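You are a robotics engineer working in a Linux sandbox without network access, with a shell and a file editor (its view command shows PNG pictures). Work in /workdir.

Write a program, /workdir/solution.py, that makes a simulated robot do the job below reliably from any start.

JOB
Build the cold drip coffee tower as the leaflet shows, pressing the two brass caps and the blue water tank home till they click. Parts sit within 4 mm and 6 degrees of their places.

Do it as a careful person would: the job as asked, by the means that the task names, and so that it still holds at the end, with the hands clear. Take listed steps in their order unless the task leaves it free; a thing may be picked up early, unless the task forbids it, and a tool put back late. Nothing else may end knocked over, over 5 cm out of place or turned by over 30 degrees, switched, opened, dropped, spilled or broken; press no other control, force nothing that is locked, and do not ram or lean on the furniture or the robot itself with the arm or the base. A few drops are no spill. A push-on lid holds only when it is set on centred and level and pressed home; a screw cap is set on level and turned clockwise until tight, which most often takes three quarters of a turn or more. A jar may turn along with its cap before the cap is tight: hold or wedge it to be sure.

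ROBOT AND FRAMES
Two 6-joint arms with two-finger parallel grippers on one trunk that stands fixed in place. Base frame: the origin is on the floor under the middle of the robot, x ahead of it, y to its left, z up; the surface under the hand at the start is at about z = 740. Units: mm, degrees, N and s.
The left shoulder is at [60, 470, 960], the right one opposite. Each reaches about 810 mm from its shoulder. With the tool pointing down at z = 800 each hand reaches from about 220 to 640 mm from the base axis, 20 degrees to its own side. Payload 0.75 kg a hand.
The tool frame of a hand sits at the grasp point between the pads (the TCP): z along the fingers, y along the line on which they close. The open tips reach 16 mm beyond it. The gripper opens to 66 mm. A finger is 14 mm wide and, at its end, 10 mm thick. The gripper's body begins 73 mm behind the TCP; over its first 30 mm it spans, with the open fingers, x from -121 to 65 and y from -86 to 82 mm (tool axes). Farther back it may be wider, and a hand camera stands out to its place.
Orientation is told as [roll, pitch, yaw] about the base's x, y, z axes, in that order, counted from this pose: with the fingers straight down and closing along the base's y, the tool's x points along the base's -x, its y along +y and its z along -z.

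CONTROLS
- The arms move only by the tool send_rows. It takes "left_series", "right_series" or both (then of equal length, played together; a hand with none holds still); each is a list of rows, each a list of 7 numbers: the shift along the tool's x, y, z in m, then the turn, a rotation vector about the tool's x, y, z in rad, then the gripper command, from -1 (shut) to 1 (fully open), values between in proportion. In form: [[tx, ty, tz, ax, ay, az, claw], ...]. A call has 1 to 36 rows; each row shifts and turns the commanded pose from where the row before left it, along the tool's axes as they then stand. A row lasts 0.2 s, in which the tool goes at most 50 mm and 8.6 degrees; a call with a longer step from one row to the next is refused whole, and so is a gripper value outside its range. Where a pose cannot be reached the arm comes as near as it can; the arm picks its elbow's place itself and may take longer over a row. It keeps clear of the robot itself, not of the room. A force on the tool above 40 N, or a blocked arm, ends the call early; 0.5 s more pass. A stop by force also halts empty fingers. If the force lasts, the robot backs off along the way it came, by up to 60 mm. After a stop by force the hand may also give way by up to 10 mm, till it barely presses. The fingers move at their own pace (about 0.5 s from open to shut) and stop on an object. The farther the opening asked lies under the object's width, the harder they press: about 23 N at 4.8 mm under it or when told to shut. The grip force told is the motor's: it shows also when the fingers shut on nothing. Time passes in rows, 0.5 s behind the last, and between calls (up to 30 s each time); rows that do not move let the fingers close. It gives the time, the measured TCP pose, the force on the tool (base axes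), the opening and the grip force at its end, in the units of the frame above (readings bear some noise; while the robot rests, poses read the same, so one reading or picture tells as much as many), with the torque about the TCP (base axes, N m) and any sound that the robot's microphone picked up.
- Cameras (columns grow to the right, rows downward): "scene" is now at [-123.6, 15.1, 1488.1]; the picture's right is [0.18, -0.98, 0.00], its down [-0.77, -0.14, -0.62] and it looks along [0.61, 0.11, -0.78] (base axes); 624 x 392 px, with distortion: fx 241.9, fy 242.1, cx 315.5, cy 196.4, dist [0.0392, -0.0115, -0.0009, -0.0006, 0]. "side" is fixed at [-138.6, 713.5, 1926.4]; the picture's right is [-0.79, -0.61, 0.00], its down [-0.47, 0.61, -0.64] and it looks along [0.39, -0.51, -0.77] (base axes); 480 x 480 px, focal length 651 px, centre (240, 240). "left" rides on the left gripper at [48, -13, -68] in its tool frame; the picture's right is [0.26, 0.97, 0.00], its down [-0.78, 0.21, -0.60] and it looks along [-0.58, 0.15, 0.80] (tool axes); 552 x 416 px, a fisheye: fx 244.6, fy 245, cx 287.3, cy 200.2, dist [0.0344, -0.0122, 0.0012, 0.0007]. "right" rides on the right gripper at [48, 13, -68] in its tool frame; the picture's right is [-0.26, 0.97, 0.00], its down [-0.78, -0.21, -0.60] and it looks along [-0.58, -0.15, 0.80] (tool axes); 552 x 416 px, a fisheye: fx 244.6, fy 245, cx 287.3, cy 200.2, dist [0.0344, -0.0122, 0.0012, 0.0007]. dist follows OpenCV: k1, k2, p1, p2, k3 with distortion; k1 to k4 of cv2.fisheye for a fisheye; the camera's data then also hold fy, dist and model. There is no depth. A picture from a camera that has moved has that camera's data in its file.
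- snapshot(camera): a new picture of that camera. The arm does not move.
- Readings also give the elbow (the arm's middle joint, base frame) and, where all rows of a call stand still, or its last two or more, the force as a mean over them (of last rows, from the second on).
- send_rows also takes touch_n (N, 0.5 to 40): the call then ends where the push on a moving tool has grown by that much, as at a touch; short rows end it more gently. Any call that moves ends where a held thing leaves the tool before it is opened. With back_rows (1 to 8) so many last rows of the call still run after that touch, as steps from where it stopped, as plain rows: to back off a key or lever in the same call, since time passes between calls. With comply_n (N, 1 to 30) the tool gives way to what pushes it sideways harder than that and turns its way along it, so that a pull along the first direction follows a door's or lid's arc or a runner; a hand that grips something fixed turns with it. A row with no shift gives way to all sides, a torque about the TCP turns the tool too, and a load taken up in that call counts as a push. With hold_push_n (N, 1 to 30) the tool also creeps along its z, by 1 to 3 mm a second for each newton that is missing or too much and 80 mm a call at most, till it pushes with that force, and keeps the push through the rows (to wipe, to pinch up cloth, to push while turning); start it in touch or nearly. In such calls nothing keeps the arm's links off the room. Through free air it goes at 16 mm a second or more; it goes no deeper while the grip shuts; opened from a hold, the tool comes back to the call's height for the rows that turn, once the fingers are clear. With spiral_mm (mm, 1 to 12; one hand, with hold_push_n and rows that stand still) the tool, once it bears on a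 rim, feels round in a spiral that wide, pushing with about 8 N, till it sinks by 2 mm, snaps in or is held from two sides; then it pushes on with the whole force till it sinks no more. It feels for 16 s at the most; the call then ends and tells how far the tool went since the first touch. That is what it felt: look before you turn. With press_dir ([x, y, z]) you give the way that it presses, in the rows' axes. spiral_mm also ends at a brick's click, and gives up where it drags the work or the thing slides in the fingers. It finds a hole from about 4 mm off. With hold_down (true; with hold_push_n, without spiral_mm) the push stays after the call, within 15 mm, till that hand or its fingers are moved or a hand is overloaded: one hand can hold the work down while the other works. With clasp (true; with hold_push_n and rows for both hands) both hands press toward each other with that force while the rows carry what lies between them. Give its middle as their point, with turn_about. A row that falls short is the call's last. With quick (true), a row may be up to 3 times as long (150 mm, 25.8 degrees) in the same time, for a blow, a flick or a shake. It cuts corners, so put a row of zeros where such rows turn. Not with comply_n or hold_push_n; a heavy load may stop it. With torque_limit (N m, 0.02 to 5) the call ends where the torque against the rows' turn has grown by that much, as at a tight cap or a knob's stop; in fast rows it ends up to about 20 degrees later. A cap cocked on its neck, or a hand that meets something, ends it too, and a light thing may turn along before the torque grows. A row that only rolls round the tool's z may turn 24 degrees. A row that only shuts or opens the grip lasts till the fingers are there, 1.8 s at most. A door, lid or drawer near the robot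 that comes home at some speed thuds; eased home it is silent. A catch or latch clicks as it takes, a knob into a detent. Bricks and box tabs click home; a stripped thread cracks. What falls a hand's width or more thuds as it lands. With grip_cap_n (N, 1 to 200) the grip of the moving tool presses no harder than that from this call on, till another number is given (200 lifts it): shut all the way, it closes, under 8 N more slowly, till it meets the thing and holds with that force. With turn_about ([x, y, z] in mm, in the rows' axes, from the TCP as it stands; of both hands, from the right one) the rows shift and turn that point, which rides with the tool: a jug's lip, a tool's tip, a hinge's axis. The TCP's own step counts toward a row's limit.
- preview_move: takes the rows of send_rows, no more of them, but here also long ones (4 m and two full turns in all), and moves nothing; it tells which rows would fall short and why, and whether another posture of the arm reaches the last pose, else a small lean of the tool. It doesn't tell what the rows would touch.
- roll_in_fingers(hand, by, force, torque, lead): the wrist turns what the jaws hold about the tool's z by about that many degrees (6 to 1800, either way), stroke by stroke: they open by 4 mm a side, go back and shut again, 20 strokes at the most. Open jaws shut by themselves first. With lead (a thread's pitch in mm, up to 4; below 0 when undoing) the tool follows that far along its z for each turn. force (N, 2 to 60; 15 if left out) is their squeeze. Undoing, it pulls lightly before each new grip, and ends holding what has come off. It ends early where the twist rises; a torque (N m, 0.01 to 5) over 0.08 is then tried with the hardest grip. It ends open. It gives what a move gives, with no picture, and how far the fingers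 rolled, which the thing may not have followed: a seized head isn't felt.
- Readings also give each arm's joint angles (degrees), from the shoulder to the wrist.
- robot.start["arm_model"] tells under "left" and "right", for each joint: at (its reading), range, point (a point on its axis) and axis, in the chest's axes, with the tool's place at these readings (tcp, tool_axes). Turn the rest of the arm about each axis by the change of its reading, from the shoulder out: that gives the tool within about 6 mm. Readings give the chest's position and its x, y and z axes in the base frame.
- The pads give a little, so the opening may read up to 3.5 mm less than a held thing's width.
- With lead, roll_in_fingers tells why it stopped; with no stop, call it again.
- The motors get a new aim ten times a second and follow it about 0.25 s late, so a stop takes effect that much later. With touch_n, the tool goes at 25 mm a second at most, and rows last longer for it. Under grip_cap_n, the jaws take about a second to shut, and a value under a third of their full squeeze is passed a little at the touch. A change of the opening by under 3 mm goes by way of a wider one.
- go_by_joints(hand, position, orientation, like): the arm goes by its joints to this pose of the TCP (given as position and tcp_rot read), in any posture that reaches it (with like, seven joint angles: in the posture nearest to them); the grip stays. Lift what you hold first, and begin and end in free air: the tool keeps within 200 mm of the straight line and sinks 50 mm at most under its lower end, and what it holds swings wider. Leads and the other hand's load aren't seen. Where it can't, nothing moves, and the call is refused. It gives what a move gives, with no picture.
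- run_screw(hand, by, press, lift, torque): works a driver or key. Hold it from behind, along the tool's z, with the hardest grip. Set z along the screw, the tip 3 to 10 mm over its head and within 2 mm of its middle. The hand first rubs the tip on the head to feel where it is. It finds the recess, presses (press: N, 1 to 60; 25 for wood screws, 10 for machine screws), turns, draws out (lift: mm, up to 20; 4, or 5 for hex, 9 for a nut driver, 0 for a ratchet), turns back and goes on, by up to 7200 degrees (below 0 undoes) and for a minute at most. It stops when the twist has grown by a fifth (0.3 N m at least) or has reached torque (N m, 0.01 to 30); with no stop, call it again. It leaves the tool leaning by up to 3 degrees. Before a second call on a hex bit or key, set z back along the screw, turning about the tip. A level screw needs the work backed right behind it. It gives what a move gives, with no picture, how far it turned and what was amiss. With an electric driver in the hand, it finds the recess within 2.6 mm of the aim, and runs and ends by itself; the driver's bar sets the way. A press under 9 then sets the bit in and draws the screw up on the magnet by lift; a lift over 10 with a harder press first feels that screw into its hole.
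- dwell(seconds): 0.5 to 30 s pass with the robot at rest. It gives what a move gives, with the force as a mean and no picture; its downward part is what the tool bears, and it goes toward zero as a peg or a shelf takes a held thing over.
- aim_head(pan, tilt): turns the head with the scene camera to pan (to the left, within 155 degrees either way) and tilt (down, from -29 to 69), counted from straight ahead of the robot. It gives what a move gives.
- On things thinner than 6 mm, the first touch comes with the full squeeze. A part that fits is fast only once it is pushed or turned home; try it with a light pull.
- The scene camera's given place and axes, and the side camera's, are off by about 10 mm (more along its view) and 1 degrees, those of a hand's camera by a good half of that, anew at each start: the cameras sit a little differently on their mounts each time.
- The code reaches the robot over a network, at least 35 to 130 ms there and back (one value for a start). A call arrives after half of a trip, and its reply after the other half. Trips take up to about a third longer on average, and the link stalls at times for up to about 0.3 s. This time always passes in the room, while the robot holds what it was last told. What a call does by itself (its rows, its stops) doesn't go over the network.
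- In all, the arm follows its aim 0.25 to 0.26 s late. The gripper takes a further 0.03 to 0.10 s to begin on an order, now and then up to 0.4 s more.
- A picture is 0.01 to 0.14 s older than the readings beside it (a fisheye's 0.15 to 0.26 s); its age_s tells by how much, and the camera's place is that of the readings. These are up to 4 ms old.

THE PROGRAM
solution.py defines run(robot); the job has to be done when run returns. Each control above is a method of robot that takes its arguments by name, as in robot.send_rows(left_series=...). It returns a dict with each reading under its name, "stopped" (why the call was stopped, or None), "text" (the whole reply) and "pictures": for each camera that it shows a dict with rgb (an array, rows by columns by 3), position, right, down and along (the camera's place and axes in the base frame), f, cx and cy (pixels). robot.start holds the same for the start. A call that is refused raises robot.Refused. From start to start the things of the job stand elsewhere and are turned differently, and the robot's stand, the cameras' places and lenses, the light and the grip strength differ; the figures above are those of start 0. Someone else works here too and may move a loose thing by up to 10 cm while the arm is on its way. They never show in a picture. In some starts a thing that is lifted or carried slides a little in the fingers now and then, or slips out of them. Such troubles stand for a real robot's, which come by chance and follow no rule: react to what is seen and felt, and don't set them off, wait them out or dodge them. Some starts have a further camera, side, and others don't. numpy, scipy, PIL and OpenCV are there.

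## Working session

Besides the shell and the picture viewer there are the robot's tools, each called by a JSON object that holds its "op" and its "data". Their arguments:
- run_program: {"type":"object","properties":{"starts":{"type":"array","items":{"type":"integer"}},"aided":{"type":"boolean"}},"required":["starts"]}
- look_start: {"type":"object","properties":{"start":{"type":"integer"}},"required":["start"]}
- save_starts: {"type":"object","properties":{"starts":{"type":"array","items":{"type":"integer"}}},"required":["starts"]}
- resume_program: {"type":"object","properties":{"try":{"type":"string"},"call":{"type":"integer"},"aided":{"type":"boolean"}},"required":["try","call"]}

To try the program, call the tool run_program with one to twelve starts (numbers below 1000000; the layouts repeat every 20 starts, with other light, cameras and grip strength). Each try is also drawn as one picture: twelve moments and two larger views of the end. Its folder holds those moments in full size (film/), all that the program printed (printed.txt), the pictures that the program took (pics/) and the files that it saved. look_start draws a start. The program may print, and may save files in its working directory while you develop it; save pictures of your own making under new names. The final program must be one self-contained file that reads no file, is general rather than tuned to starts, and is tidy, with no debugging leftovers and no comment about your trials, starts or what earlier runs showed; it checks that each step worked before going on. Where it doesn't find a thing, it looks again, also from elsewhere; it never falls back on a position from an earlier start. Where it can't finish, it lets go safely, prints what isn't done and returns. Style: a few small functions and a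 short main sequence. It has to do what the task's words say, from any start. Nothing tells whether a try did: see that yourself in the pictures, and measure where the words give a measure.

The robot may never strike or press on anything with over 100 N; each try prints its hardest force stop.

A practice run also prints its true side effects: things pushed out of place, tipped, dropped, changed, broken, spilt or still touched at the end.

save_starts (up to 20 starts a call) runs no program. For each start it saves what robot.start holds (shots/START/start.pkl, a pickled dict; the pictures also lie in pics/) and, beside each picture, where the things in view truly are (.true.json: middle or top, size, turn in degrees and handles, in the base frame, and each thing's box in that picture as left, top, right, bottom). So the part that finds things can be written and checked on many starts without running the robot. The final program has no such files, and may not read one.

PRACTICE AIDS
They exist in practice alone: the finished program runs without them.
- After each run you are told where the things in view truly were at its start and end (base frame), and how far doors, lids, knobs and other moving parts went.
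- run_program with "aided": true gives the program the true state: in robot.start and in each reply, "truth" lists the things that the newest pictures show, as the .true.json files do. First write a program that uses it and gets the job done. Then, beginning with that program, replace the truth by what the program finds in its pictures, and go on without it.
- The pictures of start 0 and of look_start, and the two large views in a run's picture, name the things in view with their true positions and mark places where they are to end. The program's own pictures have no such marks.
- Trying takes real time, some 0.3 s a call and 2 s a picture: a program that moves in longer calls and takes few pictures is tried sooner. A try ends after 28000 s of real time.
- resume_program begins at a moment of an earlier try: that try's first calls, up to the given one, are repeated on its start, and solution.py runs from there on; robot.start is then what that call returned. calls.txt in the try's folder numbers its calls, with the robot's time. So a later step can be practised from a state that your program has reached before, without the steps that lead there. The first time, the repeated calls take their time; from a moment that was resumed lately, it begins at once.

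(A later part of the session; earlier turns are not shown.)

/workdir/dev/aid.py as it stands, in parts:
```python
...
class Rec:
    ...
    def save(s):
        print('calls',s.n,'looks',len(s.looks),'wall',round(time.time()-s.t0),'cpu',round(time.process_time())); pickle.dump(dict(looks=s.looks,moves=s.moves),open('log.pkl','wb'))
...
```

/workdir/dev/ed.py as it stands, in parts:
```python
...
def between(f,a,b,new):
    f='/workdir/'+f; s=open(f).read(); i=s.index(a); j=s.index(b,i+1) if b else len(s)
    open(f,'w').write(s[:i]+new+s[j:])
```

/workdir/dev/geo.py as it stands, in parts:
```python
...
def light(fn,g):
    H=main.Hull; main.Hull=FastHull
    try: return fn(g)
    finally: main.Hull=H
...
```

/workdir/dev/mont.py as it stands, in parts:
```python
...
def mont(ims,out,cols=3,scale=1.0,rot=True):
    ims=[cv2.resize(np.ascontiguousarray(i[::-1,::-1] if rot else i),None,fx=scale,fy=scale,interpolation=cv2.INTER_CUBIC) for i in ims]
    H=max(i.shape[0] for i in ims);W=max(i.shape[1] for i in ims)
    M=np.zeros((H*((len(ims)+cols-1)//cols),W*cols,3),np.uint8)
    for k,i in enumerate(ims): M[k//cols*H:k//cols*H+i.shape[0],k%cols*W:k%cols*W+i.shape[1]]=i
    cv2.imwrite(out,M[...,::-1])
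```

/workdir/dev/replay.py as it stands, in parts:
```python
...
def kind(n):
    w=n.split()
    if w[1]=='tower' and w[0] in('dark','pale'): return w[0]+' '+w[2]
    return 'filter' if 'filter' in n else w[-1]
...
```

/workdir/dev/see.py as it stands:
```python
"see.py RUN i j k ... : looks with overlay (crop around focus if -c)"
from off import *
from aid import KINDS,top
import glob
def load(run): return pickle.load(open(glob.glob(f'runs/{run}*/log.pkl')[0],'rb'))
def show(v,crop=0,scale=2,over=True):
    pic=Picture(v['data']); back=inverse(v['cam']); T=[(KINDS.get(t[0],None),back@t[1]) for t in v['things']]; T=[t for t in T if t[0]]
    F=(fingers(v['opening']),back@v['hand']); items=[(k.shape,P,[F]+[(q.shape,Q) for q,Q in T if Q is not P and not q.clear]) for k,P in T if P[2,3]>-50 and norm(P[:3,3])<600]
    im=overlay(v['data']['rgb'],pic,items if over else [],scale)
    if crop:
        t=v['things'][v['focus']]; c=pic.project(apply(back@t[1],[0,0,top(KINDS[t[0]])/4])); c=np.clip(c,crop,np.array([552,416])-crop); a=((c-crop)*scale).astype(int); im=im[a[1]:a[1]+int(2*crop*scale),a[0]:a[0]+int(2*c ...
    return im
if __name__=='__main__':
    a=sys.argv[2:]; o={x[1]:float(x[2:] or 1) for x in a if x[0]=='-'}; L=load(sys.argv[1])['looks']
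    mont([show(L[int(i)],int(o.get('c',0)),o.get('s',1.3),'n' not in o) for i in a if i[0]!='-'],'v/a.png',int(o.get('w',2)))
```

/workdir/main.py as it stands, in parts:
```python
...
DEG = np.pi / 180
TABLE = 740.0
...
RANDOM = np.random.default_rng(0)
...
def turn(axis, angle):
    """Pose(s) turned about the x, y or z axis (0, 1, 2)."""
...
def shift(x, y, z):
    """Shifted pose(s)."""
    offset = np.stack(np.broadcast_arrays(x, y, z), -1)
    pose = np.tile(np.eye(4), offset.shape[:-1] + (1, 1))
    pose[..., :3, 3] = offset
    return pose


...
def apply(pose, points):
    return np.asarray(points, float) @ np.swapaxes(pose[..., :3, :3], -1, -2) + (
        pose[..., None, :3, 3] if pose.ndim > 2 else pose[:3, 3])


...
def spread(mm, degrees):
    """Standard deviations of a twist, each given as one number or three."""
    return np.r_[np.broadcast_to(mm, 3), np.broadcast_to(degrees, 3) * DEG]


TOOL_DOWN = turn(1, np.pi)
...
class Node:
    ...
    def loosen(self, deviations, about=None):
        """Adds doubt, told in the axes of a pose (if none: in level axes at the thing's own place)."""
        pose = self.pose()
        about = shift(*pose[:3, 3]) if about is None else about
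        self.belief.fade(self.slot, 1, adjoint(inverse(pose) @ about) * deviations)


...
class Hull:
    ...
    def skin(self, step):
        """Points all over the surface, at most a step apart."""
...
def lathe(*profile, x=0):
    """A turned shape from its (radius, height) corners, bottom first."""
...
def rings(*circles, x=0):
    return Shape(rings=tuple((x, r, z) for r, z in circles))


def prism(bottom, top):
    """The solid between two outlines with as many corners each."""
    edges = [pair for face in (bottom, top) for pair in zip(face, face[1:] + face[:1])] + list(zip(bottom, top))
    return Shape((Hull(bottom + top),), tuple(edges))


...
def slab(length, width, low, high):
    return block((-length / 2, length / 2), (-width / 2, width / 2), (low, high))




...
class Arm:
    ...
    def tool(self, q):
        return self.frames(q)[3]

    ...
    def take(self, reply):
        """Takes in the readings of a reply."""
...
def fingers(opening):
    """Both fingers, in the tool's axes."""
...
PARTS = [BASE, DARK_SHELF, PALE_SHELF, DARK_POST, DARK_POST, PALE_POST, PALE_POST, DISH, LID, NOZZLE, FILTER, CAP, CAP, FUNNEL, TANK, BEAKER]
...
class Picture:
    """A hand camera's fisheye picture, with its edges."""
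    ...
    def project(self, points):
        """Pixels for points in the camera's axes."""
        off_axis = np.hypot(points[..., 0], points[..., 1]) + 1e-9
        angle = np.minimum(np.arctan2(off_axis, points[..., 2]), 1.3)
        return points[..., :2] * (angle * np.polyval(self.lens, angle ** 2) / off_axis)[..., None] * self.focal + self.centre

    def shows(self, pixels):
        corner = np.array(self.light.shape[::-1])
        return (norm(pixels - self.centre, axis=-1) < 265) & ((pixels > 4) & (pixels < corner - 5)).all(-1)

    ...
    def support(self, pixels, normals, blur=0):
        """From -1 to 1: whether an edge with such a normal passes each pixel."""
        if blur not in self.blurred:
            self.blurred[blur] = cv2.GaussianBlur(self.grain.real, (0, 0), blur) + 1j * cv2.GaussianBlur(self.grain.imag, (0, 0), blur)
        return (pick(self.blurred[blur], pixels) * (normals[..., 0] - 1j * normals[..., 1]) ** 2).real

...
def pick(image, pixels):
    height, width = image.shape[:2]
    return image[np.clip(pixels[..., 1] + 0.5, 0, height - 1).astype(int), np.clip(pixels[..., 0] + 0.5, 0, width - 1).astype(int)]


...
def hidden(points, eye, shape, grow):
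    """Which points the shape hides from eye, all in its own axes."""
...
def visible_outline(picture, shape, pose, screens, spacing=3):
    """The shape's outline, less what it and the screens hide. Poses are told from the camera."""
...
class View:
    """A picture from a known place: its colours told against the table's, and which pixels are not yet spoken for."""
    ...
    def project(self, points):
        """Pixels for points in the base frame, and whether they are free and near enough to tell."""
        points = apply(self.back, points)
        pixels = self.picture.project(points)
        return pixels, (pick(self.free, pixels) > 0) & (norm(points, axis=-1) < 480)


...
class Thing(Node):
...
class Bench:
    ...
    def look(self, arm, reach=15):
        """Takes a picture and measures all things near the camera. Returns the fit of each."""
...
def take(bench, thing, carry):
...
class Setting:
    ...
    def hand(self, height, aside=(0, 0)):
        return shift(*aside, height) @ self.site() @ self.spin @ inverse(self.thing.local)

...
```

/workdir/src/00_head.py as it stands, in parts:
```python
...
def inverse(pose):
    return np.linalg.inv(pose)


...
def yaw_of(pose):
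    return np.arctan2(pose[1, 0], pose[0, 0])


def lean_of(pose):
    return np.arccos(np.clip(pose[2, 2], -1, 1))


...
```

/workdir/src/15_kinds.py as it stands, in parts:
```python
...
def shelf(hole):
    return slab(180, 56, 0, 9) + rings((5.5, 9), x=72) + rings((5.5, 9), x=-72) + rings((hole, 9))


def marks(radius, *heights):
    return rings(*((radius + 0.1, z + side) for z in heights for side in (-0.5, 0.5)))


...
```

```bash
cd /workdir && cat dev/aid.py dev/s_aid.py dev/s_survey.py dev/off.py build.py; ls dev; ls runs | tail -30
```

```text
"dev harness: logs looks and moves, bootstraps from truth"
import sys,pickle,time,re,traceback; sys.path[:0]=['/workdir/dev','/workdir']
import main
from main import *
np.set_printoptions(precision=1,suppress=True,linewidth=220)
KINDS={k.name:k for k in PARTS}
def kname(n):
    w=n.split()
    if w[1]=='tower' and w[0] in('dark','pale'): return w[0]+' '+w[2]
    return 'filter' if 'filter' in n else w[-1]
def top(k): return max(h.corners[:,2].max() for h in k.shape.hulls)
class Rec:
    def __init__(s,robot): s.robot=robot; s.start=s.last=robot.start; s.Refused=robot.Refused; s.n=0; s.looks=[]; s.moves=[]; s.t0=time.time(); s.truth=robot.start.get('truth',[]); s.focus=None
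    def __getattr__(s,n):
        f=getattr(s.robot,n)
        def g(**kw):
            r=f(**kw); s.n+=1; s.last=r
            if n=='snapshot': s.pic=r['pictures'][kw['camera']]; s.truth=r.get('truth',[])
            if r.get('stopped'): print('  STOPPED',s.n,n,r['stopped'][:150])
            for l in r['text'].split('\n'):
                if not re.match(r'(t:|left_|right_|chest|head pan|taken|(left|right) joints allow)',l): print('  TEXT',s.n,l[:200])
            return r
        return g
    def save(s):
        print('calls',s.n,'looks',len(s.looks),'wall',round(time.time()-s.t0),'cpu',round(time.process_time())); pickle.dump(dict(looks=s.looks,moves=s.moves),open('log.pkl','wb'))
def true_of(rec,th):
    c=apply(th.pose(),[0,0,top(th.kind)/2]); T=[t for t in rec.truth if KINDS.get(kname(t['name'])) is th.kind]
    return min(T,key=lambda t:norm(t['centre']-c)) if T else None
def true_pose(t):
    k=KINDS[kname(t['name'])]
    return shift(*t['centre'][:2],t['foot_top_z'][0])@turn(2,t['yaw']*DEG)
def adopt(b,rec):
    for t in rec.truth:
        k=KINDS.get(kname(t['name']))
        if k is None or any(o.kind is k and norm(apply(o.pose(),[0,0,top(k)/2])-t['centre'])<35 for o in b.things): continue
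        if sum(o.kind is k for o in b.things)>=(2 if 'post' in k.name or k is CAP else 1): continue
        th=Thing(b.belief,k,true_pose(t)); th.loosen(spread((.4,.4,.1),(0,0,0 if k.round else .3))); b.things.append(th)
    b.things.sort(key=lambda t:(t.kind.round,t.kind.clear))
_look=Bench.look
def look(b,arm,*a,**k):
    rec=b.robot; before=arm.camera.pose(); fits=_look(b,arm,*a,**k); d=untwist(inverse(before)@arm.camera.pose())
    fr=sys._getframe(1); S=fr.f_locals.get('self'); S=S if isinstance(S,Setting) else None; fr=fr.f_back if fr.f_code.co_name=='sight' else fr; th=S.thing if S else fr.f_locals.get('thing'); s=f'L{len(rec.looks)} c{rec.n} {fr.f_code.co_name} {arm.name[0]} jump {norm(d[:3]):.1f}/{norm(d[3:])/DEG:.1f}'
    if th is not None and th in fits:
        s+=f' | {th.kind.name} {fits[th].support:.2f}/{fits[th].count}'; t=true_of(rec,th)
        if t: s+=f" est-true {apply(th.pose(),[0,0,top(th.kind)/2])-t['centre']} lean {lean_of(th.pose())/DEG:.1f}/{t['tilt']} foot {t['foot_top_z'][0]-740:.0f}"
        if S: o=S.off(); s+=f' off {o[:3,3]} mis {S.misfit():.1f}'
        elif 'carry' in fr.f_locals: u=untwist(inverse(arm.hand.pose())@th.pose()@fr.f_locals['carry'].grip); s+=f' rel {u[:3]} {u[3:]/DEG}'
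        s+=f' op {arm.opening} F {arm.force}' if arm.opening<64 else f' d {norm(th.pose()[:3,3]-arm.camera.pose()[:3,3]):.0f}'
    else: s+=' '+' '.join(f'{t.kind.name[0]}{t.kind.name[-3:]}:{f.support:.2f}' for t,f in fits.items() if f.count>20)
    print(s)
    rec.looks.append(dict(h=arm.name,n=rec.n,data=rec.pic,cam=arm.camera.pose(),hand=arm.hand.pose(),opening=arm.opening,truth=rec.truth,fn=fr.f_code.co_name,q=arm.q,
        focus=b.things.index(th) if th in b.things else None,things=[(t.kind.name,t.pose(),fits[t].support if t in fits else None,t.parent is arm.hand,t.placed) for t in b.things]))
    return fits
Bench.look=look
_send=Arm.send
def send(a,commands,**o):
    r0=a.read.copy(); ok=_send(a,commands,**o)
    a.robot.moves.append(dict(h=a.name,n=a.robot.n,fn=sys._getframe(1).f_code.co_name,fn2=sys._getframe(2).f_code.co_name,r0=r0,read=a.read.copy(),cmd=a.command.copy(),ways=a.ways.copy(),trim=a.trim.copy(),force=a.force,hand=a.hand.pose(),opening=a.opening,levers=a.levers(a.read)))
    return ok
Arm.send=send
_fit=main.fit_part
def fit_part(b,kind,*a):
    print('==',kind.name,b.robot.n); return _fit(b,kind,*a)
main.fit_part=fit_part
def boot(robot):
    rec=Rec(robot); b=Bench(rec); adopt(b,rec)
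    for arm in b.arms:
        s=1 if arm.name=='left' else -1
        for x,y,z,tilt,az in((330,130,980,-15,-25),(470,80,960,10,-20),(500,330,980,-15,0),(330,400,980,-15,-30)):
            b.travel(arm,shift(x,s*y,z)@turn(2,s*az*DEG)@turn(1,-tilt*DEG)@TOOL_DOWN); b.look(arm,25); adopt(b,rec)
        b.park(arm); print(arm.name,arm.offset/DEG)
    print(len(b.things),'things')
    sh=[t for t in b.things if t.kind is PALE_SHELF][0].pose(); sh=sh if sh[0,1]>0 else sh@turn(2,np.pi)
    b.things.append(Thing(b.belief,LEAFLET,sh@shift(40,85,-14)))
    return rec,b
import sys; sys.path[:0]=['/workdir/dev','/workdir']
from aid import *
def run(robot):
    rec,b=boot(robot)
    try: build(b)
    except Exception: traceback.print_exc(file=sys.stdout)
    rec.save(); print(' '*1500)
import sys; sys.path[:0]=['/workdir/dev','/workdir']
from aid import *
def run(robot):
    rec=Rec(robot); b=Bench(rec); shots=[]
    for arm in b.arms: b.park(arm)
    for arm in b.arms:
        s=1 if arm.name=='left' else -1
        for x,y,z,tilt,az in((320,400,970,-15,-10),(480,440,970,5,0),(560,300,980,15,-15),(450,250,970,-10,-25),(540,90,970,25,-35),(430,60,970,0,-45),(300,130,970,-15,-35),(320,130,950,45,-60)):
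            b.travel(arm,shift(x,s*y,z)@turn(2,s*az*DEG)@turn(1,-tilt*DEG)@TOOL_DOWN); rec.snapshot(camera=arm.name)
            shots.append(dict(h=arm.name,read=arm.read,ways=arm.ways,data=rec.pic,truth=rec.truth,opening=arm.opening))
        b.park(arm)
    print(list(rec.last)); pickle.dump(dict(start=dict(robot.start),shots=shots),open('survey.pkl','wb'))
"offline helpers"
import sys,pickle; sys.path[:0]=['/workdir/dev','/workdir']
from main import *
from mont import mont
np.set_printoptions(precision=2,suppress=True,linewidth=200)
class Fake:
    def __init__(s,start): s.start=start
def arms_of(start):
    b=Belief(); arms=[]; arms+=[Arm(Fake(start),h,b,arms) for h in('left','right')]; return b,{a.name:a for a in arms}
def overlay(rgb,pic,items,scale=2,gam=0.7):
    im=cv2.resize((255*(rgb/255)**gam).astype(np.uint8),None,fx=scale,fy=scale,interpolation=cv2.INTER_CUBIC)
    for k,(shape,pose,screens) in enumerate(items):
        P,_=visible_outline(pic,shape,pose,screens,3)
        for u,v in pic.project(apply(pose,P)): cv2.circle(im,(int(round((u+.5)*scale-.5)),int(round((v+.5)*scale-.5))),0 if scale<3 else 1,(0,255,0),-1)
    return im
def ortho(v,o,a,b,ra,rb,ppm,grid=10,gam=0.7):
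    pic=Picture(v['data']); A,B=np.meshgrid(np.arange(ra[0],ra[1],1/ppm),np.arange(rb[0],rb[1],1/ppm))
    uv=pic.project(apply(inverse(v['cam']),np.asarray(o)+A[...,None]*np.array(a)+B[...,None]*np.array(b)))
    im=cv2.remap(v['data']['rgb'],np.float32(uv),None,cv2.INTER_CUBIC); im=(255*(im/255)**gam).astype(np.uint8); g=im.copy()
    for k,(r,f) in enumerate(((ra,0),(rb,1))):
        for w in range(int(np.ceil(r[0]/grid))*grid,int(r[1]),grid):
            x=int((w-r[0])*ppm); cv2.line(g,*(((0,x),(9999,x)) if f else ((x,0),(x,9999))),(255,0,0) if w==0 else (0,120,255),1)
            if w%(2*grid)==0:
                for I in(im,g): cv2.putText(I,str(w),(1,x-1) if f else (x+1,12),0,0.4,(255,0,0))
    return cv2.addWeighted(im,0.75,g,0.25,0)
import glob
open('/workdir/main.py','w').write('\n\n'.join(open(f).read() for f in sorted(glob.glob('/workdir/src/*.py'))))
__pycache__
aid.py
an1.py
c1.py
cam.py
ctl.py
ed.py
f1.py
f2.py
g1.py
g2.py
g3.py
g4.py
g5.py
g6.py
geo.py
grid.py
kin.py
mont.py
mv.py
off.py
p1.py
p2.py
p3.py
p4.py
pl.sh
rec.py
replay.py
s_aid.py
s_photo.py
s_survey.py
see.py
t1.py
t10.py
t11.py
t2.py
t3.py
t4.py
t5.py
t6.py
t7.py
t8.py
t9.py
vis.py
x1.py
zoom.py
007_start21
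007_start41
008_start9
009_start41
010_start29
010_start9
011_start9
012_start13
012_start9
013_start13
013_start9
014_start1
015_start1
016_start1
016_start8
017_start41
017_start8
018_start1
018_start13
018_start2
018_start3
018_start8
019_start100
019_start104
019_start106
019_start109
019_start110
019_start114
019_start117
019_start118
```

```bash
cd /workdir && cat dev/mont.py dev/c1.py; python3 - <<'E'
import pickle,sys
sys.path[:0]=['dev','.']
from mont import mont
import numpy as np, cv2
from PIL import Image
d=pickle.load(open('runs/019_start100/survey.pkl','rb'))
ims=[s['data']['rgb'][::-1,::-1] for s in d['shots']]
rows=[np.hstack(ims[i:i+4]) for i in range(0,16,4)]
im=np.vstack(rows); im=cv2.resize(im,None,fx=0.8,fy=0.8,interpolation=cv2.INTER_AREA)
Image.fromarray(im).save('v/a.png')
for t in d['shots'][3]['truth'][:3]: print(t)
print(d['start'].keys(), d['start']['pictures'].keys(), d['start']['pictures']['scene'].keys())
E
```

```text
import sys,glob,pickle,numpy as np,cv2
def mont(ims,out,cols=3,scale=1.0,rot=True):
    ims=[cv2.resize(np.ascontiguousarray(i[::-1,::-1] if rot else i),None,fx=scale,fy=scale,interpolation=cv2.INTER_CUBIC) for i in ims]
    H=max(i.shape[0] for i in ims);W=max(i.shape[1] for i in ims)
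    M=np.zeros((H*((len(ims)+cols-1)//cols),W*cols,3),np.uint8)
    for k,i in enumerate(ims): M[k//cols*H:k//cols*H+i.shape[0],k%cols*W:k%cols*W+i.shape[1]]=i
    cv2.imwrite(out,M[...,::-1])
from see import *
import collections
D=collections.defaultdict(list)
for r in ['016_start1','017_start41','018_start2','018_start3','018_start8','018_start13']:
    for v in load(r)['looks'][:8]:
        V=View(Picture(v['data']),v['cam'],[(fingers(v['opening']),v['hand'])])
        for t in v['things']:
            if t[0] in KINDS and t[2] and t[2]>.35:
                k=KINDS[t[0]]; p=np.vstack([h.skin(6) for h in k.shape.hulls]); c=p.mean(0); px,f=V.project(apply(t[1],c+(p-c)*.8))
                if f.mean()>.9: x=pick(V.tints,px[f]); D[k.name].append(np.r_[np.median(x,0),np.subtract(*np.percentile(x,[84,16],0))/2])
for k,x in D.items(): x=np.array(x); print(k.ljust(11),len(x),'med',np.median(x[:,:3],0),'min',x[:,:3].min(0),'max',x[:,:3].max(0),'within',np.median(x[:,3:],0))
{'name': 'coffee tower base', 'centre': [426.0, -60.0, 759.0], 'size': [200.0, 110.0, 38.0], 'yaw': -90.0, 'tilt': 0, 'foot_top_z': [740.0, 778.0]}
{'name': 'dark tower post', 'centre': [630.0, 231.0, 811.0], 'size': [21.0, 21.0, 119.0], 'yaw': -80.0, 'tilt': 0, 'foot_top_z': [752.0, 871.0]}
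{'name': 'pale tower post', 'centre': [650.0, 117.0, 802.0], 'size': [21.0, 21.0, 100.0], 'yaw': -80.0, 'tilt': 0, 'foot_top_z': [752.0, 852.0]}
dict_keys(['stopped', 'text', 't', 'left_position', 'left_tcp_rot', 'left_force', 'left_moment', 'left_opening', 'left_grip_force', 'left_joint angles', 'left_elbow', 'right_position', 'right_tcp_rot', 'right_force', 'right_moment', 'right_opening', 'right_grip_force', 'right_joint angles', 'right_elbow', 'chest position', 'chest axes', 'head pan, tilt', 'truth', 'pictures', 'arm_model']) dict_keys(['scene', 'right', 'left', 'side']) dict_keys(['position', 'right', 'down', 'along', 'f', 'cx', 'cy', 'fy', 'dist', 'model', 'age_s', 'rgb'])
```

View /workdir/v/a.png

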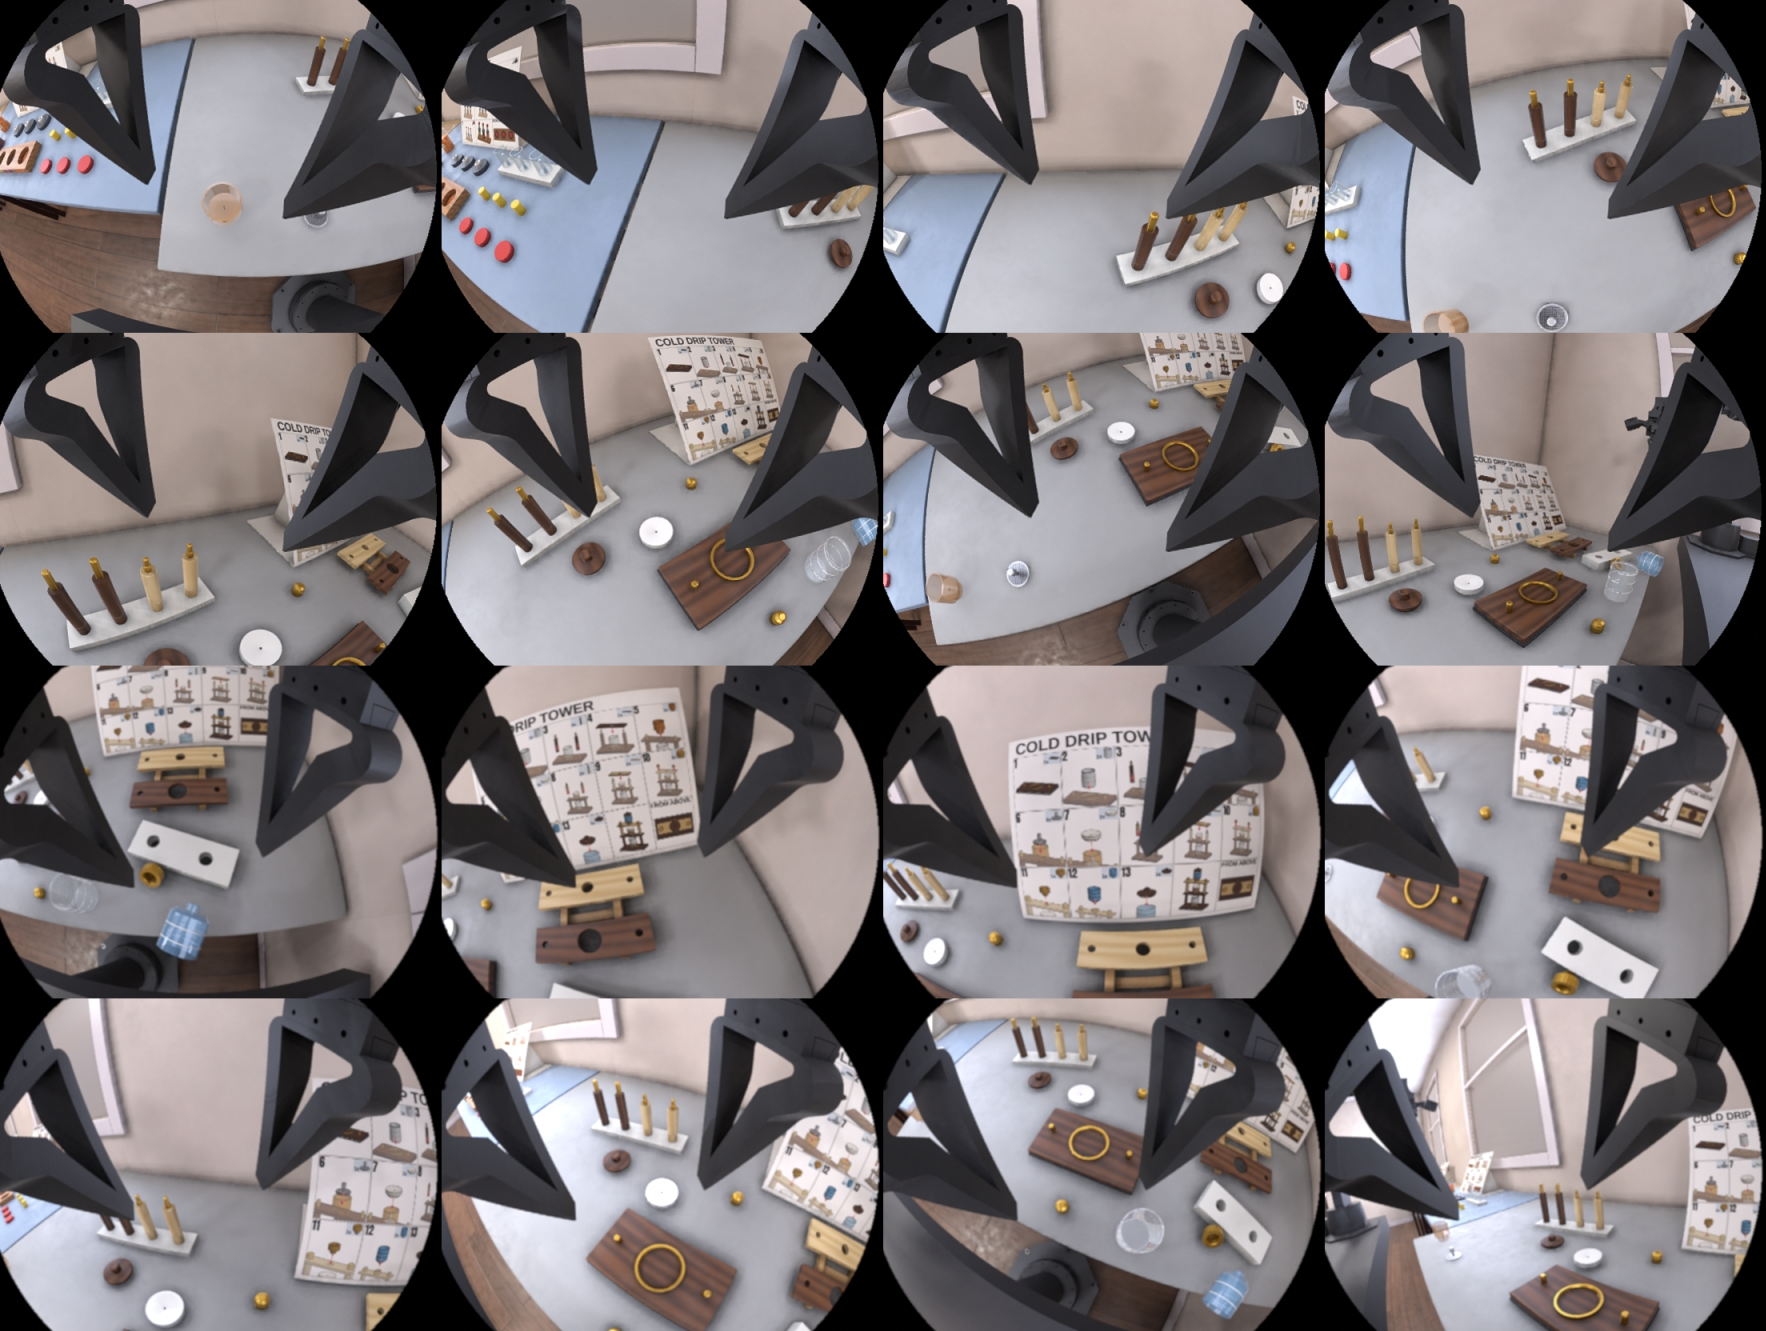

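View /workdir/start0/pics/000_side.png

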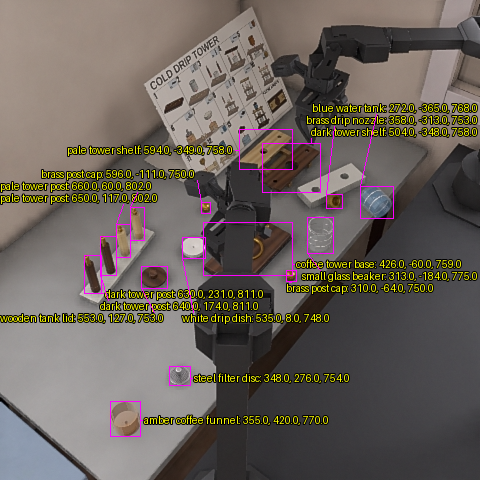

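```bash
cd /workdir && cat dev/see.py dev/ed.py && cat > dev/sv.py <<'E'
"offline survey helpers"
import sys,pickle,glob,os; sys.path[:0]=['/workdir/dev','/workdir']
import main
from main import *
from mont import mont
np.set_printoptions(precision=2,suppress=True,linewidth=200)
KINDS={k.name:k for k in PARTS}
def kname(n):
    w=n.split()
    if w[1]=='tower' and w[0] in('dark','pale'): return w[0]+' '+w[2]
    return 'filter' if 'filter' in n else w[-1]
class Fake:
    Refused=KeyError
    def __init__(s,start): s.start=s.last=start
    def go_by_joints(s,**k): return s.start
    def snapshot(s,camera): return dict(s.start,pictures={camera:s.pic})
def goto(b,shot):
    arm=b.arms[shot['h']=='right']; T=arm.tool(shot['read'])@TOOL_DOWN; h=arm.name
    arm.take({h+'_joint angles':np.insert(np.degrees(shot['read']*arm.signs),2,0),h+'_position':T[:3,3],h+'_tcp_rot':Rotation.from_matrix(T[:3,:3]).as_euler('xyz',degrees=True),h+'_opening':shot['opening'],h+'_force':[0,0,0],'text':'','stopped':None})
    arm.ways=shot['ways']; b.robot.pic=shot['data']; return arm
def load(n):
    d=pickle.load(open(glob.glob(f'/workdir/runs/*_start{n}/survey.pkl')[-1],'rb')); T={}
    for s in d['shots']:
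        for t in s['truth']:
            if kname(t['name']) in KINDS: T[kname(t['name']),tuple(np.round(np.array(t['centre'])/15))]=t
    d['truth']=list(T.values()); return d
STARTS=[100,104,106,109,110,114,117,118]
ORDER=[5,13,6,14,7,15,3,11,4,12,0,8,1,9,2,10]
def true_cams(n):
    f=f'/workdir/v/cams{n}.pkl'
    if os.path.exists(f): return pickle.load(open(f,'rb'))
    d=load(n); b=Bench(Fake(d['start']))
    for t in d['truth']:
        if t['tilt']<3:
            k=KINDS[kname(t['name'])]; th=Thing(b.belief,k,shift(*t['centre'][:2],t['foot_top_z'][0])@turn(2,t['yaw']*DEG)); th.loosen(spread((.4,.4,.1),(0,0,0 if k.round else .3))); b.things.append(th)
    b.things.sort(key=lambda t:(t.kind.round,t.kind.clear)); out={}
    for p in range(2):
        for i in ORDER:
            arm=goto(b,d['shots'][i]); fits=b.look(arm,25); out[i]=dict(cam=arm.camera.pose(),hand=arm.hand.pose(),sup=[fits[t].support if t in fits else 0 for t in b.things])
    out['things']=[(t.kind.name,t.pose()) for t in b.things]; pickle.dump(out,open(f,'wb')); return out
E
python3 build.py; cat > dev/c2.py <<'E'
from sv import *
import collections
D=collections.defaultdict(list)
for n in STARTS:
    d=load(n); C=true_cams(n)
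    for i,s in enumerate(d['shots']):
        V=View(Picture(s['data']),C[i]['cam'],[(fingers(s['opening']),C[i]['hand'])])
        for (name,pose),sup in zip(C['things'],C[i]['sup']):
            if sup>.35:
                k=KINDS[name]; p=np.vstack([h.skin(6) for h in k.shape.hulls]); c=p.mean(0); px,f=V.project(apply(pose,c+(p-c)*.8))
                if f.mean()>.9: x=pick(V.tints,px[f]); D[k.name].append(np.r_[np.median(x,0),np.subtract(*np.percentile(x,[84,16],0))/2,sup])
for k,x in D.items(): x=np.array(x); print(k.ljust(11),len(x),'med',np.median(x[:,:3],0),'sd',x[:,:3].std(0),'within',np.median(x[:,3:],0))
E
cd dev && time python3 c2.py; cd ..; python3 - <<'E'
import json,glob,collections,numpy as np
R=collections.defaultdict(list)
for n in range(20):
    for f in glob.glob(f'/workdir/shots/{n}/pics/*scene.true.json'):
        j=json.load(open(f)); j=j if isinstance(j,list) else j.get('things',j)
        for t in j: R[t['name']].append(t['centre'][:2])
for k,v in R.items(): print(k,len(v),np.min(v,0),np.max(v,0))
E
```

```text
"see.py RUN i j k ... : looks with overlay (crop around focus if -c)"
from off import *
from aid import KINDS,top
import glob
def load(run): return pickle.load(open(glob.glob(f'runs/{run}*/log.pkl')[0],'rb'))
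def show(v,crop=0,scale=2,over=True):
    pic=Picture(v['data']); back=inverse(v['cam']); T=[(KINDS.get(t[0],None),back@t[1]) for t in v['things']]; T=[t for t in T if t[0]]
    F=(fingers(v['opening']),back@v['hand']); items=[(k.shape,P,[F]+[(q.shape,Q) for q,Q in T if Q is not P and not q.clear]) for k,P in T if P[2,3]>-50 and norm(P[:3,3])<600]
    im=overlay(v['data']['rgb'],pic,items if over else [],scale)
    if crop:
        t=v['things'][v['focus']]; c=pic.project(apply(back@t[1],[0,0,top(KINDS[t[0]])/4])); c=np.clip(c,crop,np.array([552,416])-crop); a=((c-crop)*scale).astype(int); im=im[a[1]:a[1]+int(2*crop*scale),a[0]:a[0]+int(2*crop*scale)]
    return im
if __name__=='__main__':
    a=sys.argv[2:]; o={x[1]:float(x[2:] or 1) for x in a if x[0]=='-'}; L=load(sys.argv[1])['looks']
    mont([show(L[int(i)],int(o.get('c',0)),o.get('s',1.3),'n' not in o) for i in a if i[0]!='-'],'v/a.png',int(o.get('w',2)))
def sub(f,*pairs):
    f='/workdir/'+f; s=open(f).read()
    for a,b in pairs:
        assert a in s,(f,a)
        s=s.replace(a,b)
    open(f,'w').write(s)
def between(f,a,b,new):
    f='/workdir/'+f; s=open(f).read(); i=s.index(a); j=s.index(b,i+1) if b else len(s)
    open(f,'w').write(s[:i]+new+s[j:])
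filter      37 med [0.   0.02 0.02] sd [0.01 0.01 0.29] within [0.01 0.01 0.24 0.75]
funnel      25 med [ 0.17 -0.16 -0.1 ] sd [0.04 0.06 0.09] within [0.04 0.07 0.11 0.77]
lid         37 med [ 0.3  -0.18 -0.76] sd [0.03 0.04 0.1 ] within [0.04 0.05 0.17 0.81]
dark post   63 med [ 0.27 -0.18 -0.94] sd [0.03 0.03 0.13] within [0.06 0.1  0.18 0.85]
pale post   94 med [ 0.14 -0.28 -0.07] sd [0.01 0.02 0.07] within [0.02 0.05 0.12 0.72]
dish        44 med [ 0.   -0.01  0.42] sd [0.01 0.01 0.07] within [0.   0.   0.02 0.94]
cap         65 med [ 0.22 -0.67 -0.15] sd [0.03 0.1  0.14] within [0.03 0.14 0.27 0.84]
base        33 med [ 0.27 -0.16 -0.69] sd [0.04 0.05 0.1 ] within [0.03 0.13 0.14 0.91]
beaker      24 med [-0.01  0.01  0.06] sd [0.   0.   0.05] within [0.01 0.01 0.07 0.47]
dark shelf  25 med [ 0.29 -0.18 -0.73] sd [0.03 0.03 0.07] within [0.04 0.05 0.13 0.85]
pale shelf  24 med [ 0.14 -0.29  0.06] sd [0.01 0.01 0.05] within [0.02 0.03 0.1  0.91]
nozzle      31 med [ 0.25 -0.8  -0.22] sd [0.03 0.05 0.2 ] within [0.04 0.12 0.33 0.94]
tank        8 med [-0.14  0.11  0.02] sd [0.02 0.01 0.05] within [0.04 0.02 0.08 0.74]
coffee tower base 20 [ 366. -160.] [536.  48.]
dark tower post 40 [384. 144.] [692. 371.]
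pale tower post 40 [386.  29.] [708. 269.]
dark tower shelf 20 [ 457. -480.] [ 538. -317.]
pale tower shelf 20 [ 546. -490.] [ 628. -303.]
small glass beaker 20 [ 283. -184.] [665. 350.]
amber coffee funnel 20 [296. -33.] [637. 420.]
steel filter disc 20 [312.  41.] [679. 428.]
white drip dish 20 [ 294. -152.] [695. 403.]
brass drip nozzle 20 [ 291. -528.] [553.  29.]
wooden tank lid 20 [264. -69.] [676. 443.]
brass post cap 40 [ 284. -488.] [604.  79.]
blue water tank 20 [ 272. -487.] [628. -66.]
real	2m23.001s
user	2m33.073s
sys	0m1.798s
```

```bash
cd /workdir && cat > src/25_find.py <<'E'
# ---------------------------------------------------------------- finding things

SPOTS = np.array(list(product(range(240, 800, 4), range(-620, 540, 4), [TABLE + 8])), float)


class View:
    """A picture from a known place: its colours told against the table's, and which pixels are not yet spoken for."""

    def __init__(self, picture, camera, screens):
        self.picture, self.back = picture, inverse(camera)
        self.free = np.uint8(picture.shows(np.indices(picture.light.shape)[::-1].transpose(1, 2, 0)))
        for shape, pose in screens:
            self.cover(shape, pose)
        red, green, blue = np.moveaxis(np.log(picture.rgb + 6), -1, 0)
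        self.tints = np.dstack([red - green, blue - green, green])
        pixels, free = self.project(SPOTS)
        seen = pick(self.tints, pixels[free]) if free.any() else self.tints.reshape(-1, 3)
        usual = np.median(seen, 0)
        self.tints -= np.median(seen[np.argsort(norm((seen - usual) * [5, 5, 1], axis=1))[:len(seen) // 2 + 1]], 0)
        self.busy = np.maximum(np.abs(picture.grain), np.clip(norm(self.tints * [8, 8, 2], axis=-1) - 0.5, 0, 0.5))

    def cover(self, shape, pose):
        for hull in shape.hulls:
            points = apply(self.back @ pose, hull.skin(20))
            points = points[points[:, 2] > 0.2 * norm(points, axis=1)]
            if len(points):
                outline = cv2.convexHull(np.int32(self.picture.project(points).round()))
                cv2.fillConvexPoly(self.free, outline, 0)
                cv2.polylines(self.free, [outline], True, 0, 4)

    def project(self, points):
        """Pixels for points in the base frame, and whether they are free and near enough to tell."""
        points = apply(self.back, points)
        pixels = self.picture.project(points)
        return pixels, (pick(self.free, pixels) > 0) & (norm(points, axis=-1) < 480)


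def clutter(views):
    """From 0 to 1, for each spot: how little the views show of bare table there."""
    total, count = np.zeros(len(SPOTS)), np.full(len(SPOTS), 0.5)
    for view in views:
        pixels, free = view.project(SPOTS)
        total += free * pick(cv2.GaussianBlur(np.float32(view.busy * view.free), (0, 0), 6), pixels)
        count += free
    return total / count


@cache
def sketches(kind):
    """Points inside a kind; and points on its outline, with their directions, from every side in steps of 15 degrees."""
    inside = np.vstack([hull.middle + 0.8 * (hull.skin(kind.size / 8) - hull.middle) for hull in kind.shape.hulls])
    outlines = np.zeros((24, 12, 2, 48, 3), np.float32)
    for i, j in np.ndindex(24, 12):
        eye = kind.middle + (200 + kind.size) * (turn(2, i * 15 * DEG) @ turn(1, (j + 0.5) * 15 * DEG))[:3, 2]
        lines = np.array(kind.shape.outline(eye, kind.size / 30))
        lines = lines[:, ~hidden(lines[0], eye, kind.shape, -0.2)]
        outlines[i, j] = lines[:, np.linspace(0, lines.shape[1] - 1, 48).astype(int)]
    return np.float32(inside[RANDOM.choice(len(inside), 24)]), outlines


def likeness(kind, poses, views, blur):
    """How well the views bear out a kind at each pose: by its edges, and by its colour."""
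    inside, outlines = sketches(kind)
    total, weight = np.zeros((2, len(poses))), np.full((2, len(poses)), 0.15)
    for view in views:
        picture, local = view.picture, np.float32(view.back @ poses)
        middles = apply(local, [kind.middle])[:, 0]
        near = np.flatnonzero((norm(middles, axis=1) < 450 + kind.size / 2) & (middles[:, 2] > 0.4 * norm(middles, axis=1)))
        local, trust = local[near], np.minimum((200 + kind.size / 2) / norm(middles[near], axis=1), 1) ** 2
        x, y, z = -np.einsum("nji,nj->in", local[:, :3, :3], middles[near])
        lines = outlines[np.int32(np.arctan2(y, x) / DEG / 15 + 24.5) % 24, np.int32(np.arctan2(np.hypot(x, y), z) / DEG / 15.001)]
        edge, normals = picture.lines(apply(local, lines[:, 0]), lines[:, 1] @ local[:, :3, :3].transpose(0, 2, 1))
        face = picture.project(apply(local, inside))
        colour = 1 / (1 + (((pick(view.tints, face) - kind.tint[0]) / kind.tint[1]) ** 2).sum(-1) / 6) ** 2
        for k, (pixels, values) in enumerate([(edge, picture.support(edge, normals, blur)), (face, colour)]):
            free = pick(view.free, pixels)
            total[k, near] += trust * (values * free).mean(1)
            weight[k, near] += trust * free.mean(1)
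    return total / weight


def rest_tilts(kind):
    """The tilts at which a kind can lie on a table."""
    if not kind.round:
        return [0.0]
    hull = ConvexHull(kind.corners[:, ::2])
    wide = norm(np.diff(hull.points[hull.simplices], axis=1)[:, 0], axis=1) > 7
    return np.unique(np.abs(np.arctan2(hull.equations[wide, 0], -hull.equations[wide, 1])).round(2))


def laid(kind, guesses):
    """Poses for rows of: x and y of the middle, height of the lowest point above the table, turn and tilt."""
    x, y, lift, yaw, tilt = guesses.T
    poses = turn(2, yaw) @ turn(1, tilt) @ shift(*-kind.middle)
    return shift(x, y, TABLE + lift - (poses[:, 2, :3] @ kind.corners.T + poses[:, 2, 3:]).min(1)) @ poses


def sift(kind, views, chances, count=12000):
    """Tries a kind at many spots, drawn by their chances, and refines the best. Returns its pose and likeness."""
    def merit(guesses, blur):
        edges, colour = likeness(kind, laid(kind, guesses), views, blur)
        return (1 + 0.4 * blur) * edges + colour - 0.1 * (guesses[:, 4] != 0)

    guesses = np.zeros((count, 5))
    guesses[:, :2] = SPOTS[RANDOM.choice(len(SPOTS), count, p=chances / chances.sum()), :2] + RANDOM.uniform(-2, 2, (count, 2))
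    guesses[:, 2], guesses[:, 3] = RANDOM.choice(kind.lifts, count), RANDOM.uniform(0, 2 * np.pi, count)
    guesses[:, 4] = RANDOM.choice(rest_tilts(kind), count) * (RANDOM.random(count) < 0.7)
    guesses = guesses[np.argsort(-merit(guesses, 3 + kind.size // 80))]
    cells = np.c_[guesses[:, :2] // 25, guesses[:, 4]]
    guesses = guesses[np.sort(np.unique(cells, axis=0, return_index=True)[1])]
    for keep, stride, blur in ((60, 6, 3), (40, 4, 3), (24, 3, 2), (16, 2, 1), (8, 1.5, 1), (6, 1, 0), (4, 0.5, 0)):
        angle = min(3 / kind.size, 0.06)
        steps = RANDOM.normal(size=(keep, 600 // keep + 30, 5)) * stride * [1, 1, 0, angle, angle] * (1 + kind.size / 300)
        steps[:, 0] = 0
        steps[..., 4] *= guesses[:keep, 4:] != 0
        trials = guesses[:keep, None] + steps
        merits = merit(trials.reshape(-1, 5), blur).reshape(keep, -1)
        guesses = trials[np.arange(keep), merits.argmax(1)][np.argsort(-merits.max(1))]
    pose = laid(kind, guesses[:1])
    return pose[0], likeness(kind, pose, views, 0)[:, 0]
E
python3 - <<'E'
import sys; sys.path[:0]=['/workdir/dev']
from ed import *
between('src/15_kinds.py','@dataclass(eq=False)','def shelf','''@dataclass(eq=False)
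class Kind:
    """A kind of thing: how it looks, and how it is handled."""
    name: str
    shape: Shape
    tint: tuple             # logs of red to green, blue to green and green, against the table's; and their spread
    width: float = 0        # between the fingers
    pinch: float = 0        # height of the grip
    depth: float = 8        # how far the fingertips pass that height
    entry: float = 0        # how deep it goes into its place
    tilts: tuple = (0, 70)  # of the hand from the thing's axis, in degrees
    lifts: tuple = (0,)     # heights above the table at which it may be found
    round: bool = True
    clear: bool = False

    def __post_init__(self):
        self.corners = np.vstack([hull.corners for hull in self.shape.hulls])
        self.height, self.size = self.corners[:, 2].max(), int(np.ptp(self.corners, axis=0).max())
        self.middle = (self.corners.min(0) + self.corners.max(0)) / 2


''')
between('src/15_kinds.py','PIN = (',None,'''DARK = ((0.28, -0.18, -0.8), (0.06, 0.08, 0.22))
PALE = ((0.14, -0.28, 0.0), (0.04, 0.06, 0.17))
BRASS = ((0.23, -0.72, -0.18), (0.06, 0.17, 0.35))
WHITE = ((0.0, -0.01, 0.38), (0.03, 0.03, 0.13))
STEEL = ((0.0, 0.02, 0.0), (0.03, 0.03, 0.5))
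GLASS = ((-0.01, 0.01, 0.06), (0.03, 0.03, 0.15))
AMBER = ((0.17, -0.16, -0.1), (0.06, 0.08, 0.15))
BLUE = ((-0.14, 0.11, 0.0), (0.05, 0.04, 0.15))
PRINT = ((0.03, -0.04, 0.15), (0.06, 0.08, 0.35))

PIN = ((4.4, 20), (4.4, 37.7))
BASE = Kind("base", slab(200, 110, 4, 8.5) + slab(194.6, 104.6, 8.5, 20) + lathe(*PIN, x=72) + lathe(*PIN, x=-72)
            + lathe((34, 20), (34, 26.6)) + rings((30.1, 26.6)), DARK, lifts=(4,), round=False)
BEAKER = Kind("beaker", lathe((28, 0), (28, 70)) + rings((25.7, 70)) + marks(28, 23.3, 46.6), GLASS, 56, 52, 10, 7, clear=True)
DARK_POST = Kind("dark post", lathe((10.4, 0), (10.4, 92), (4.6, 92), (4.6, 117), (3.3, 119)), DARK,
                 21, 70, 12, 18, (0, 85), (0, 12))
PALE_POST = Kind("pale post", lathe((10.4, 0), (10.4, 80), (4.6, 80), (4.6, 89), (3.45, 89), (3.45, 98.5), (2.1, 100)), PALE,
                 21, 60, 12, 18, (0, 85), (0, 12))
DARK_SHELF = Kind("dark shelf", shelf(18.5), DARK, 56, 4.5, 9, 27, lifts=(0, 14), round=False)
PALE_SHELF = Kind("pale shelf", shelf(10.5), PALE, 56, 4.5, 9, 20, lifts=(0, 14), round=False)
FUNNEL = Kind("funnel", lathe((15.8, 0), (17.7, 2.6), (17.7, 18), (26, 18), (26, 60)) + rings((22.6, 60)), AMBER,
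              52, 45, 10, 18, clear=True)
FILTER = Kind("filter", lathe((21.5, 0), (21.5, 2.5), (2.9, 2.5), (2.9, 15), (5.9, 15), (5.9, 26.4), (4.8, 28)), STEEL,
              12, 24, 4, 28, (0, 30))
DISH = Kind("dish", lathe((20.7, 0), (21.8, 2), (21.8, 7), (27.5, 7), (27.5, 17)), WHITE, 55, 13, 6, 7)
CAP = Kind("cap", lathe((11, 0), (11, 12), (9.6, 16.3), (4.8, 20)), BRASS, 22, 9, 5, 11)
NOZZLE = Kind("nozzle", lathe((1.8, 0), (1.8, 8.5), (9.4, 8.5), (9.4, 18.5), (17.6, 18.5), (17.6, 34)) + rings((11.2, 34)), BRASS,
              36, 28, 6, 10)
TANK = Kind("tank", lathe((9, 0), (9, 11.5), (24.5, 11.5), (29, 19), (29, 72)) + rings((26.4, 72)) + marks(29, 36.8, 56.3), BLUE,
            58, 50, 10, 12, clear=True)
LID = Kind("lid", lathe((22.7, 0), (22.7, 7.8), (29, 7.8), (29, 12.8), (8.4, 12.8), (8.4, 24.2), (7.2, 26)), DARK, 17.5, 21, 5, 8)
LEAFLET = Kind("leaflet", prism(*([(x, y, z) for x, y in ((-214, near), (214, near), (214, near + 2), (-214, near + 2))]
                                  for near, z in ((0, 0), (143, 260)))), PRINT, round=False)
STAND = Kind("stand", slab(171, 60, 0, 22.5), WHITE, round=False)
RACK = Kind("rack", slab(230, 50, 0, 12), WHITE, round=False)

PARTS = [BASE, LEAFLET, DARK_SHELF, PALE_SHELF, STAND, DARK_POST, DARK_POST, PALE_POST, PALE_POST, RACK,
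         DISH, LID, NOZZLE, CAP, CAP, FUNNEL, TANK, FILTER, BEAKER]
''')
E
python3 build.py
cat > dev/d1.py <<'E'
"sift with truth-calibrated cameras"
from sv import *
import time
def err(d,k,pose):
    c=apply(pose,[0,0,k.height/2]); T=[t for t in d['truth'] if kname(t['name'])==k.name]
    if not T: return f'at {c} yaw {yaw_of(pose)/DEG:.0f}'
    t=min(T,key=lambda t:norm(t['centre']-c)); e=c-t['centre']
    return f"err {e.round(0)} tilt {lean_of(pose)/DEG:.0f}/{t['tilt']}"+(' BAD' if norm(e)>8 else '')
def draw(views,shots,found,idx,out='../v/a.png'):
    ims=[]
    for i in idx:
        v=views[i]; im=cv2.resize((255*(shots[i]['data']['rgb']/255)**.7).astype(np.uint8),None,fx=1.5,fy=1.5,interpolation=cv2.INTER_CUBIC)
        for k,p in found:
            P,_=visible_outline(v.picture,k.shape,v.back@p,[],4)
            for u,w in v.picture.project(apply(v.back@p,P)): cv2.circle(im,(int((u+.5)*1.5),int((w+.5)*1.5)),0,(0,255,0),-1)
        ims.append(im)
    mont(ims,out,2)
if __name__=='__main__':
  for n in map(int,sys.argv[1:]):
    d=load(n); C=true_cams(n); t0=time.time()
    views=[View(Picture(s['data']),C[i]['cam'],[(fingers(s['opening']),C[i]['hand'])]) for i,s in enumerate(d['shots'])]
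    found=[]
    for k in PARTS:
        pose,like=sift(k,views,clutter(views)**2); found.append((k,pose))
        print(n,k.name.ljust(10),like,err(d,k,pose),round(time.time()-t0))
        if not k.clear:
            for v in views: v.cover(k.shape,pose)
    pickle.dump([(k.name,p) for k,p in found],open(f'../v/found{n}.pkl','wb'))
    draw(views,d['shots'],found,[5,8,10,14])
E
cd dev && python3 d1.py 100
```

```text
100 base       [0.87 0.41] err [-0. -0. -0.] tilt 0/0 10
100 leaflet    [0.7  0.73] at [ 651.8  -362.56  870.  ] yaw -89 17
100 dark shelf [0.8  0.55] err [0. 1. 0.] tilt 0/0 22
100 pale shelf [0.83 0.63] err [0. 1. 0.] tilt 0/0 28
100 stand      [0.86 0.73] at [ 388.43 -359.45  751.25] yaw -111 33
100 dark post  [0.79 0.58] err [-0.  0.  0.] tilt 0/0 39
100 dark post  [0.75 0.52] err [1. 0. 0.] tilt 0/0 45
100 pale post  [0.72 0.68] err [-0. -0.  0.] tilt 0/0 50
100 pale post  [0.71 0.62] err [ 0. -0.  0.] tilt 0/0 55
100 rack       [0.81 0.5 ] at [645.36 144.52 746.  ] yaw 100 62
100 dish       [0.9  0.71] err [1. 0. 0.] tilt 0/0 68
100 lid        [0.79 0.63] err [-1. -1.  0.] tilt 0/0 75
100 nozzle     [0.56 0.63] err [-6.  1.  4.] tilt 0/50 80
100 cap        [0.78 0.67] err [-0. -0.  0.] tilt 0/0 86
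100 cap        [0.77 0.62] err [-0. -1.  0.] tilt 0/0 91
100 funnel     [0.66 0.59] err [ 2. -1.  0.] tilt 0/0 96
100 tank       [0.13 0.7 ] err [207. 903.   8.] tilt 0/90 BAD 102
100 filter     [0.62 0.62] err [ 195. -162.    0.] tilt 0/0 BAD 108
100 beaker     [0.46 0.77] err [ 1. -0.  0.] tilt 0/0 113
```

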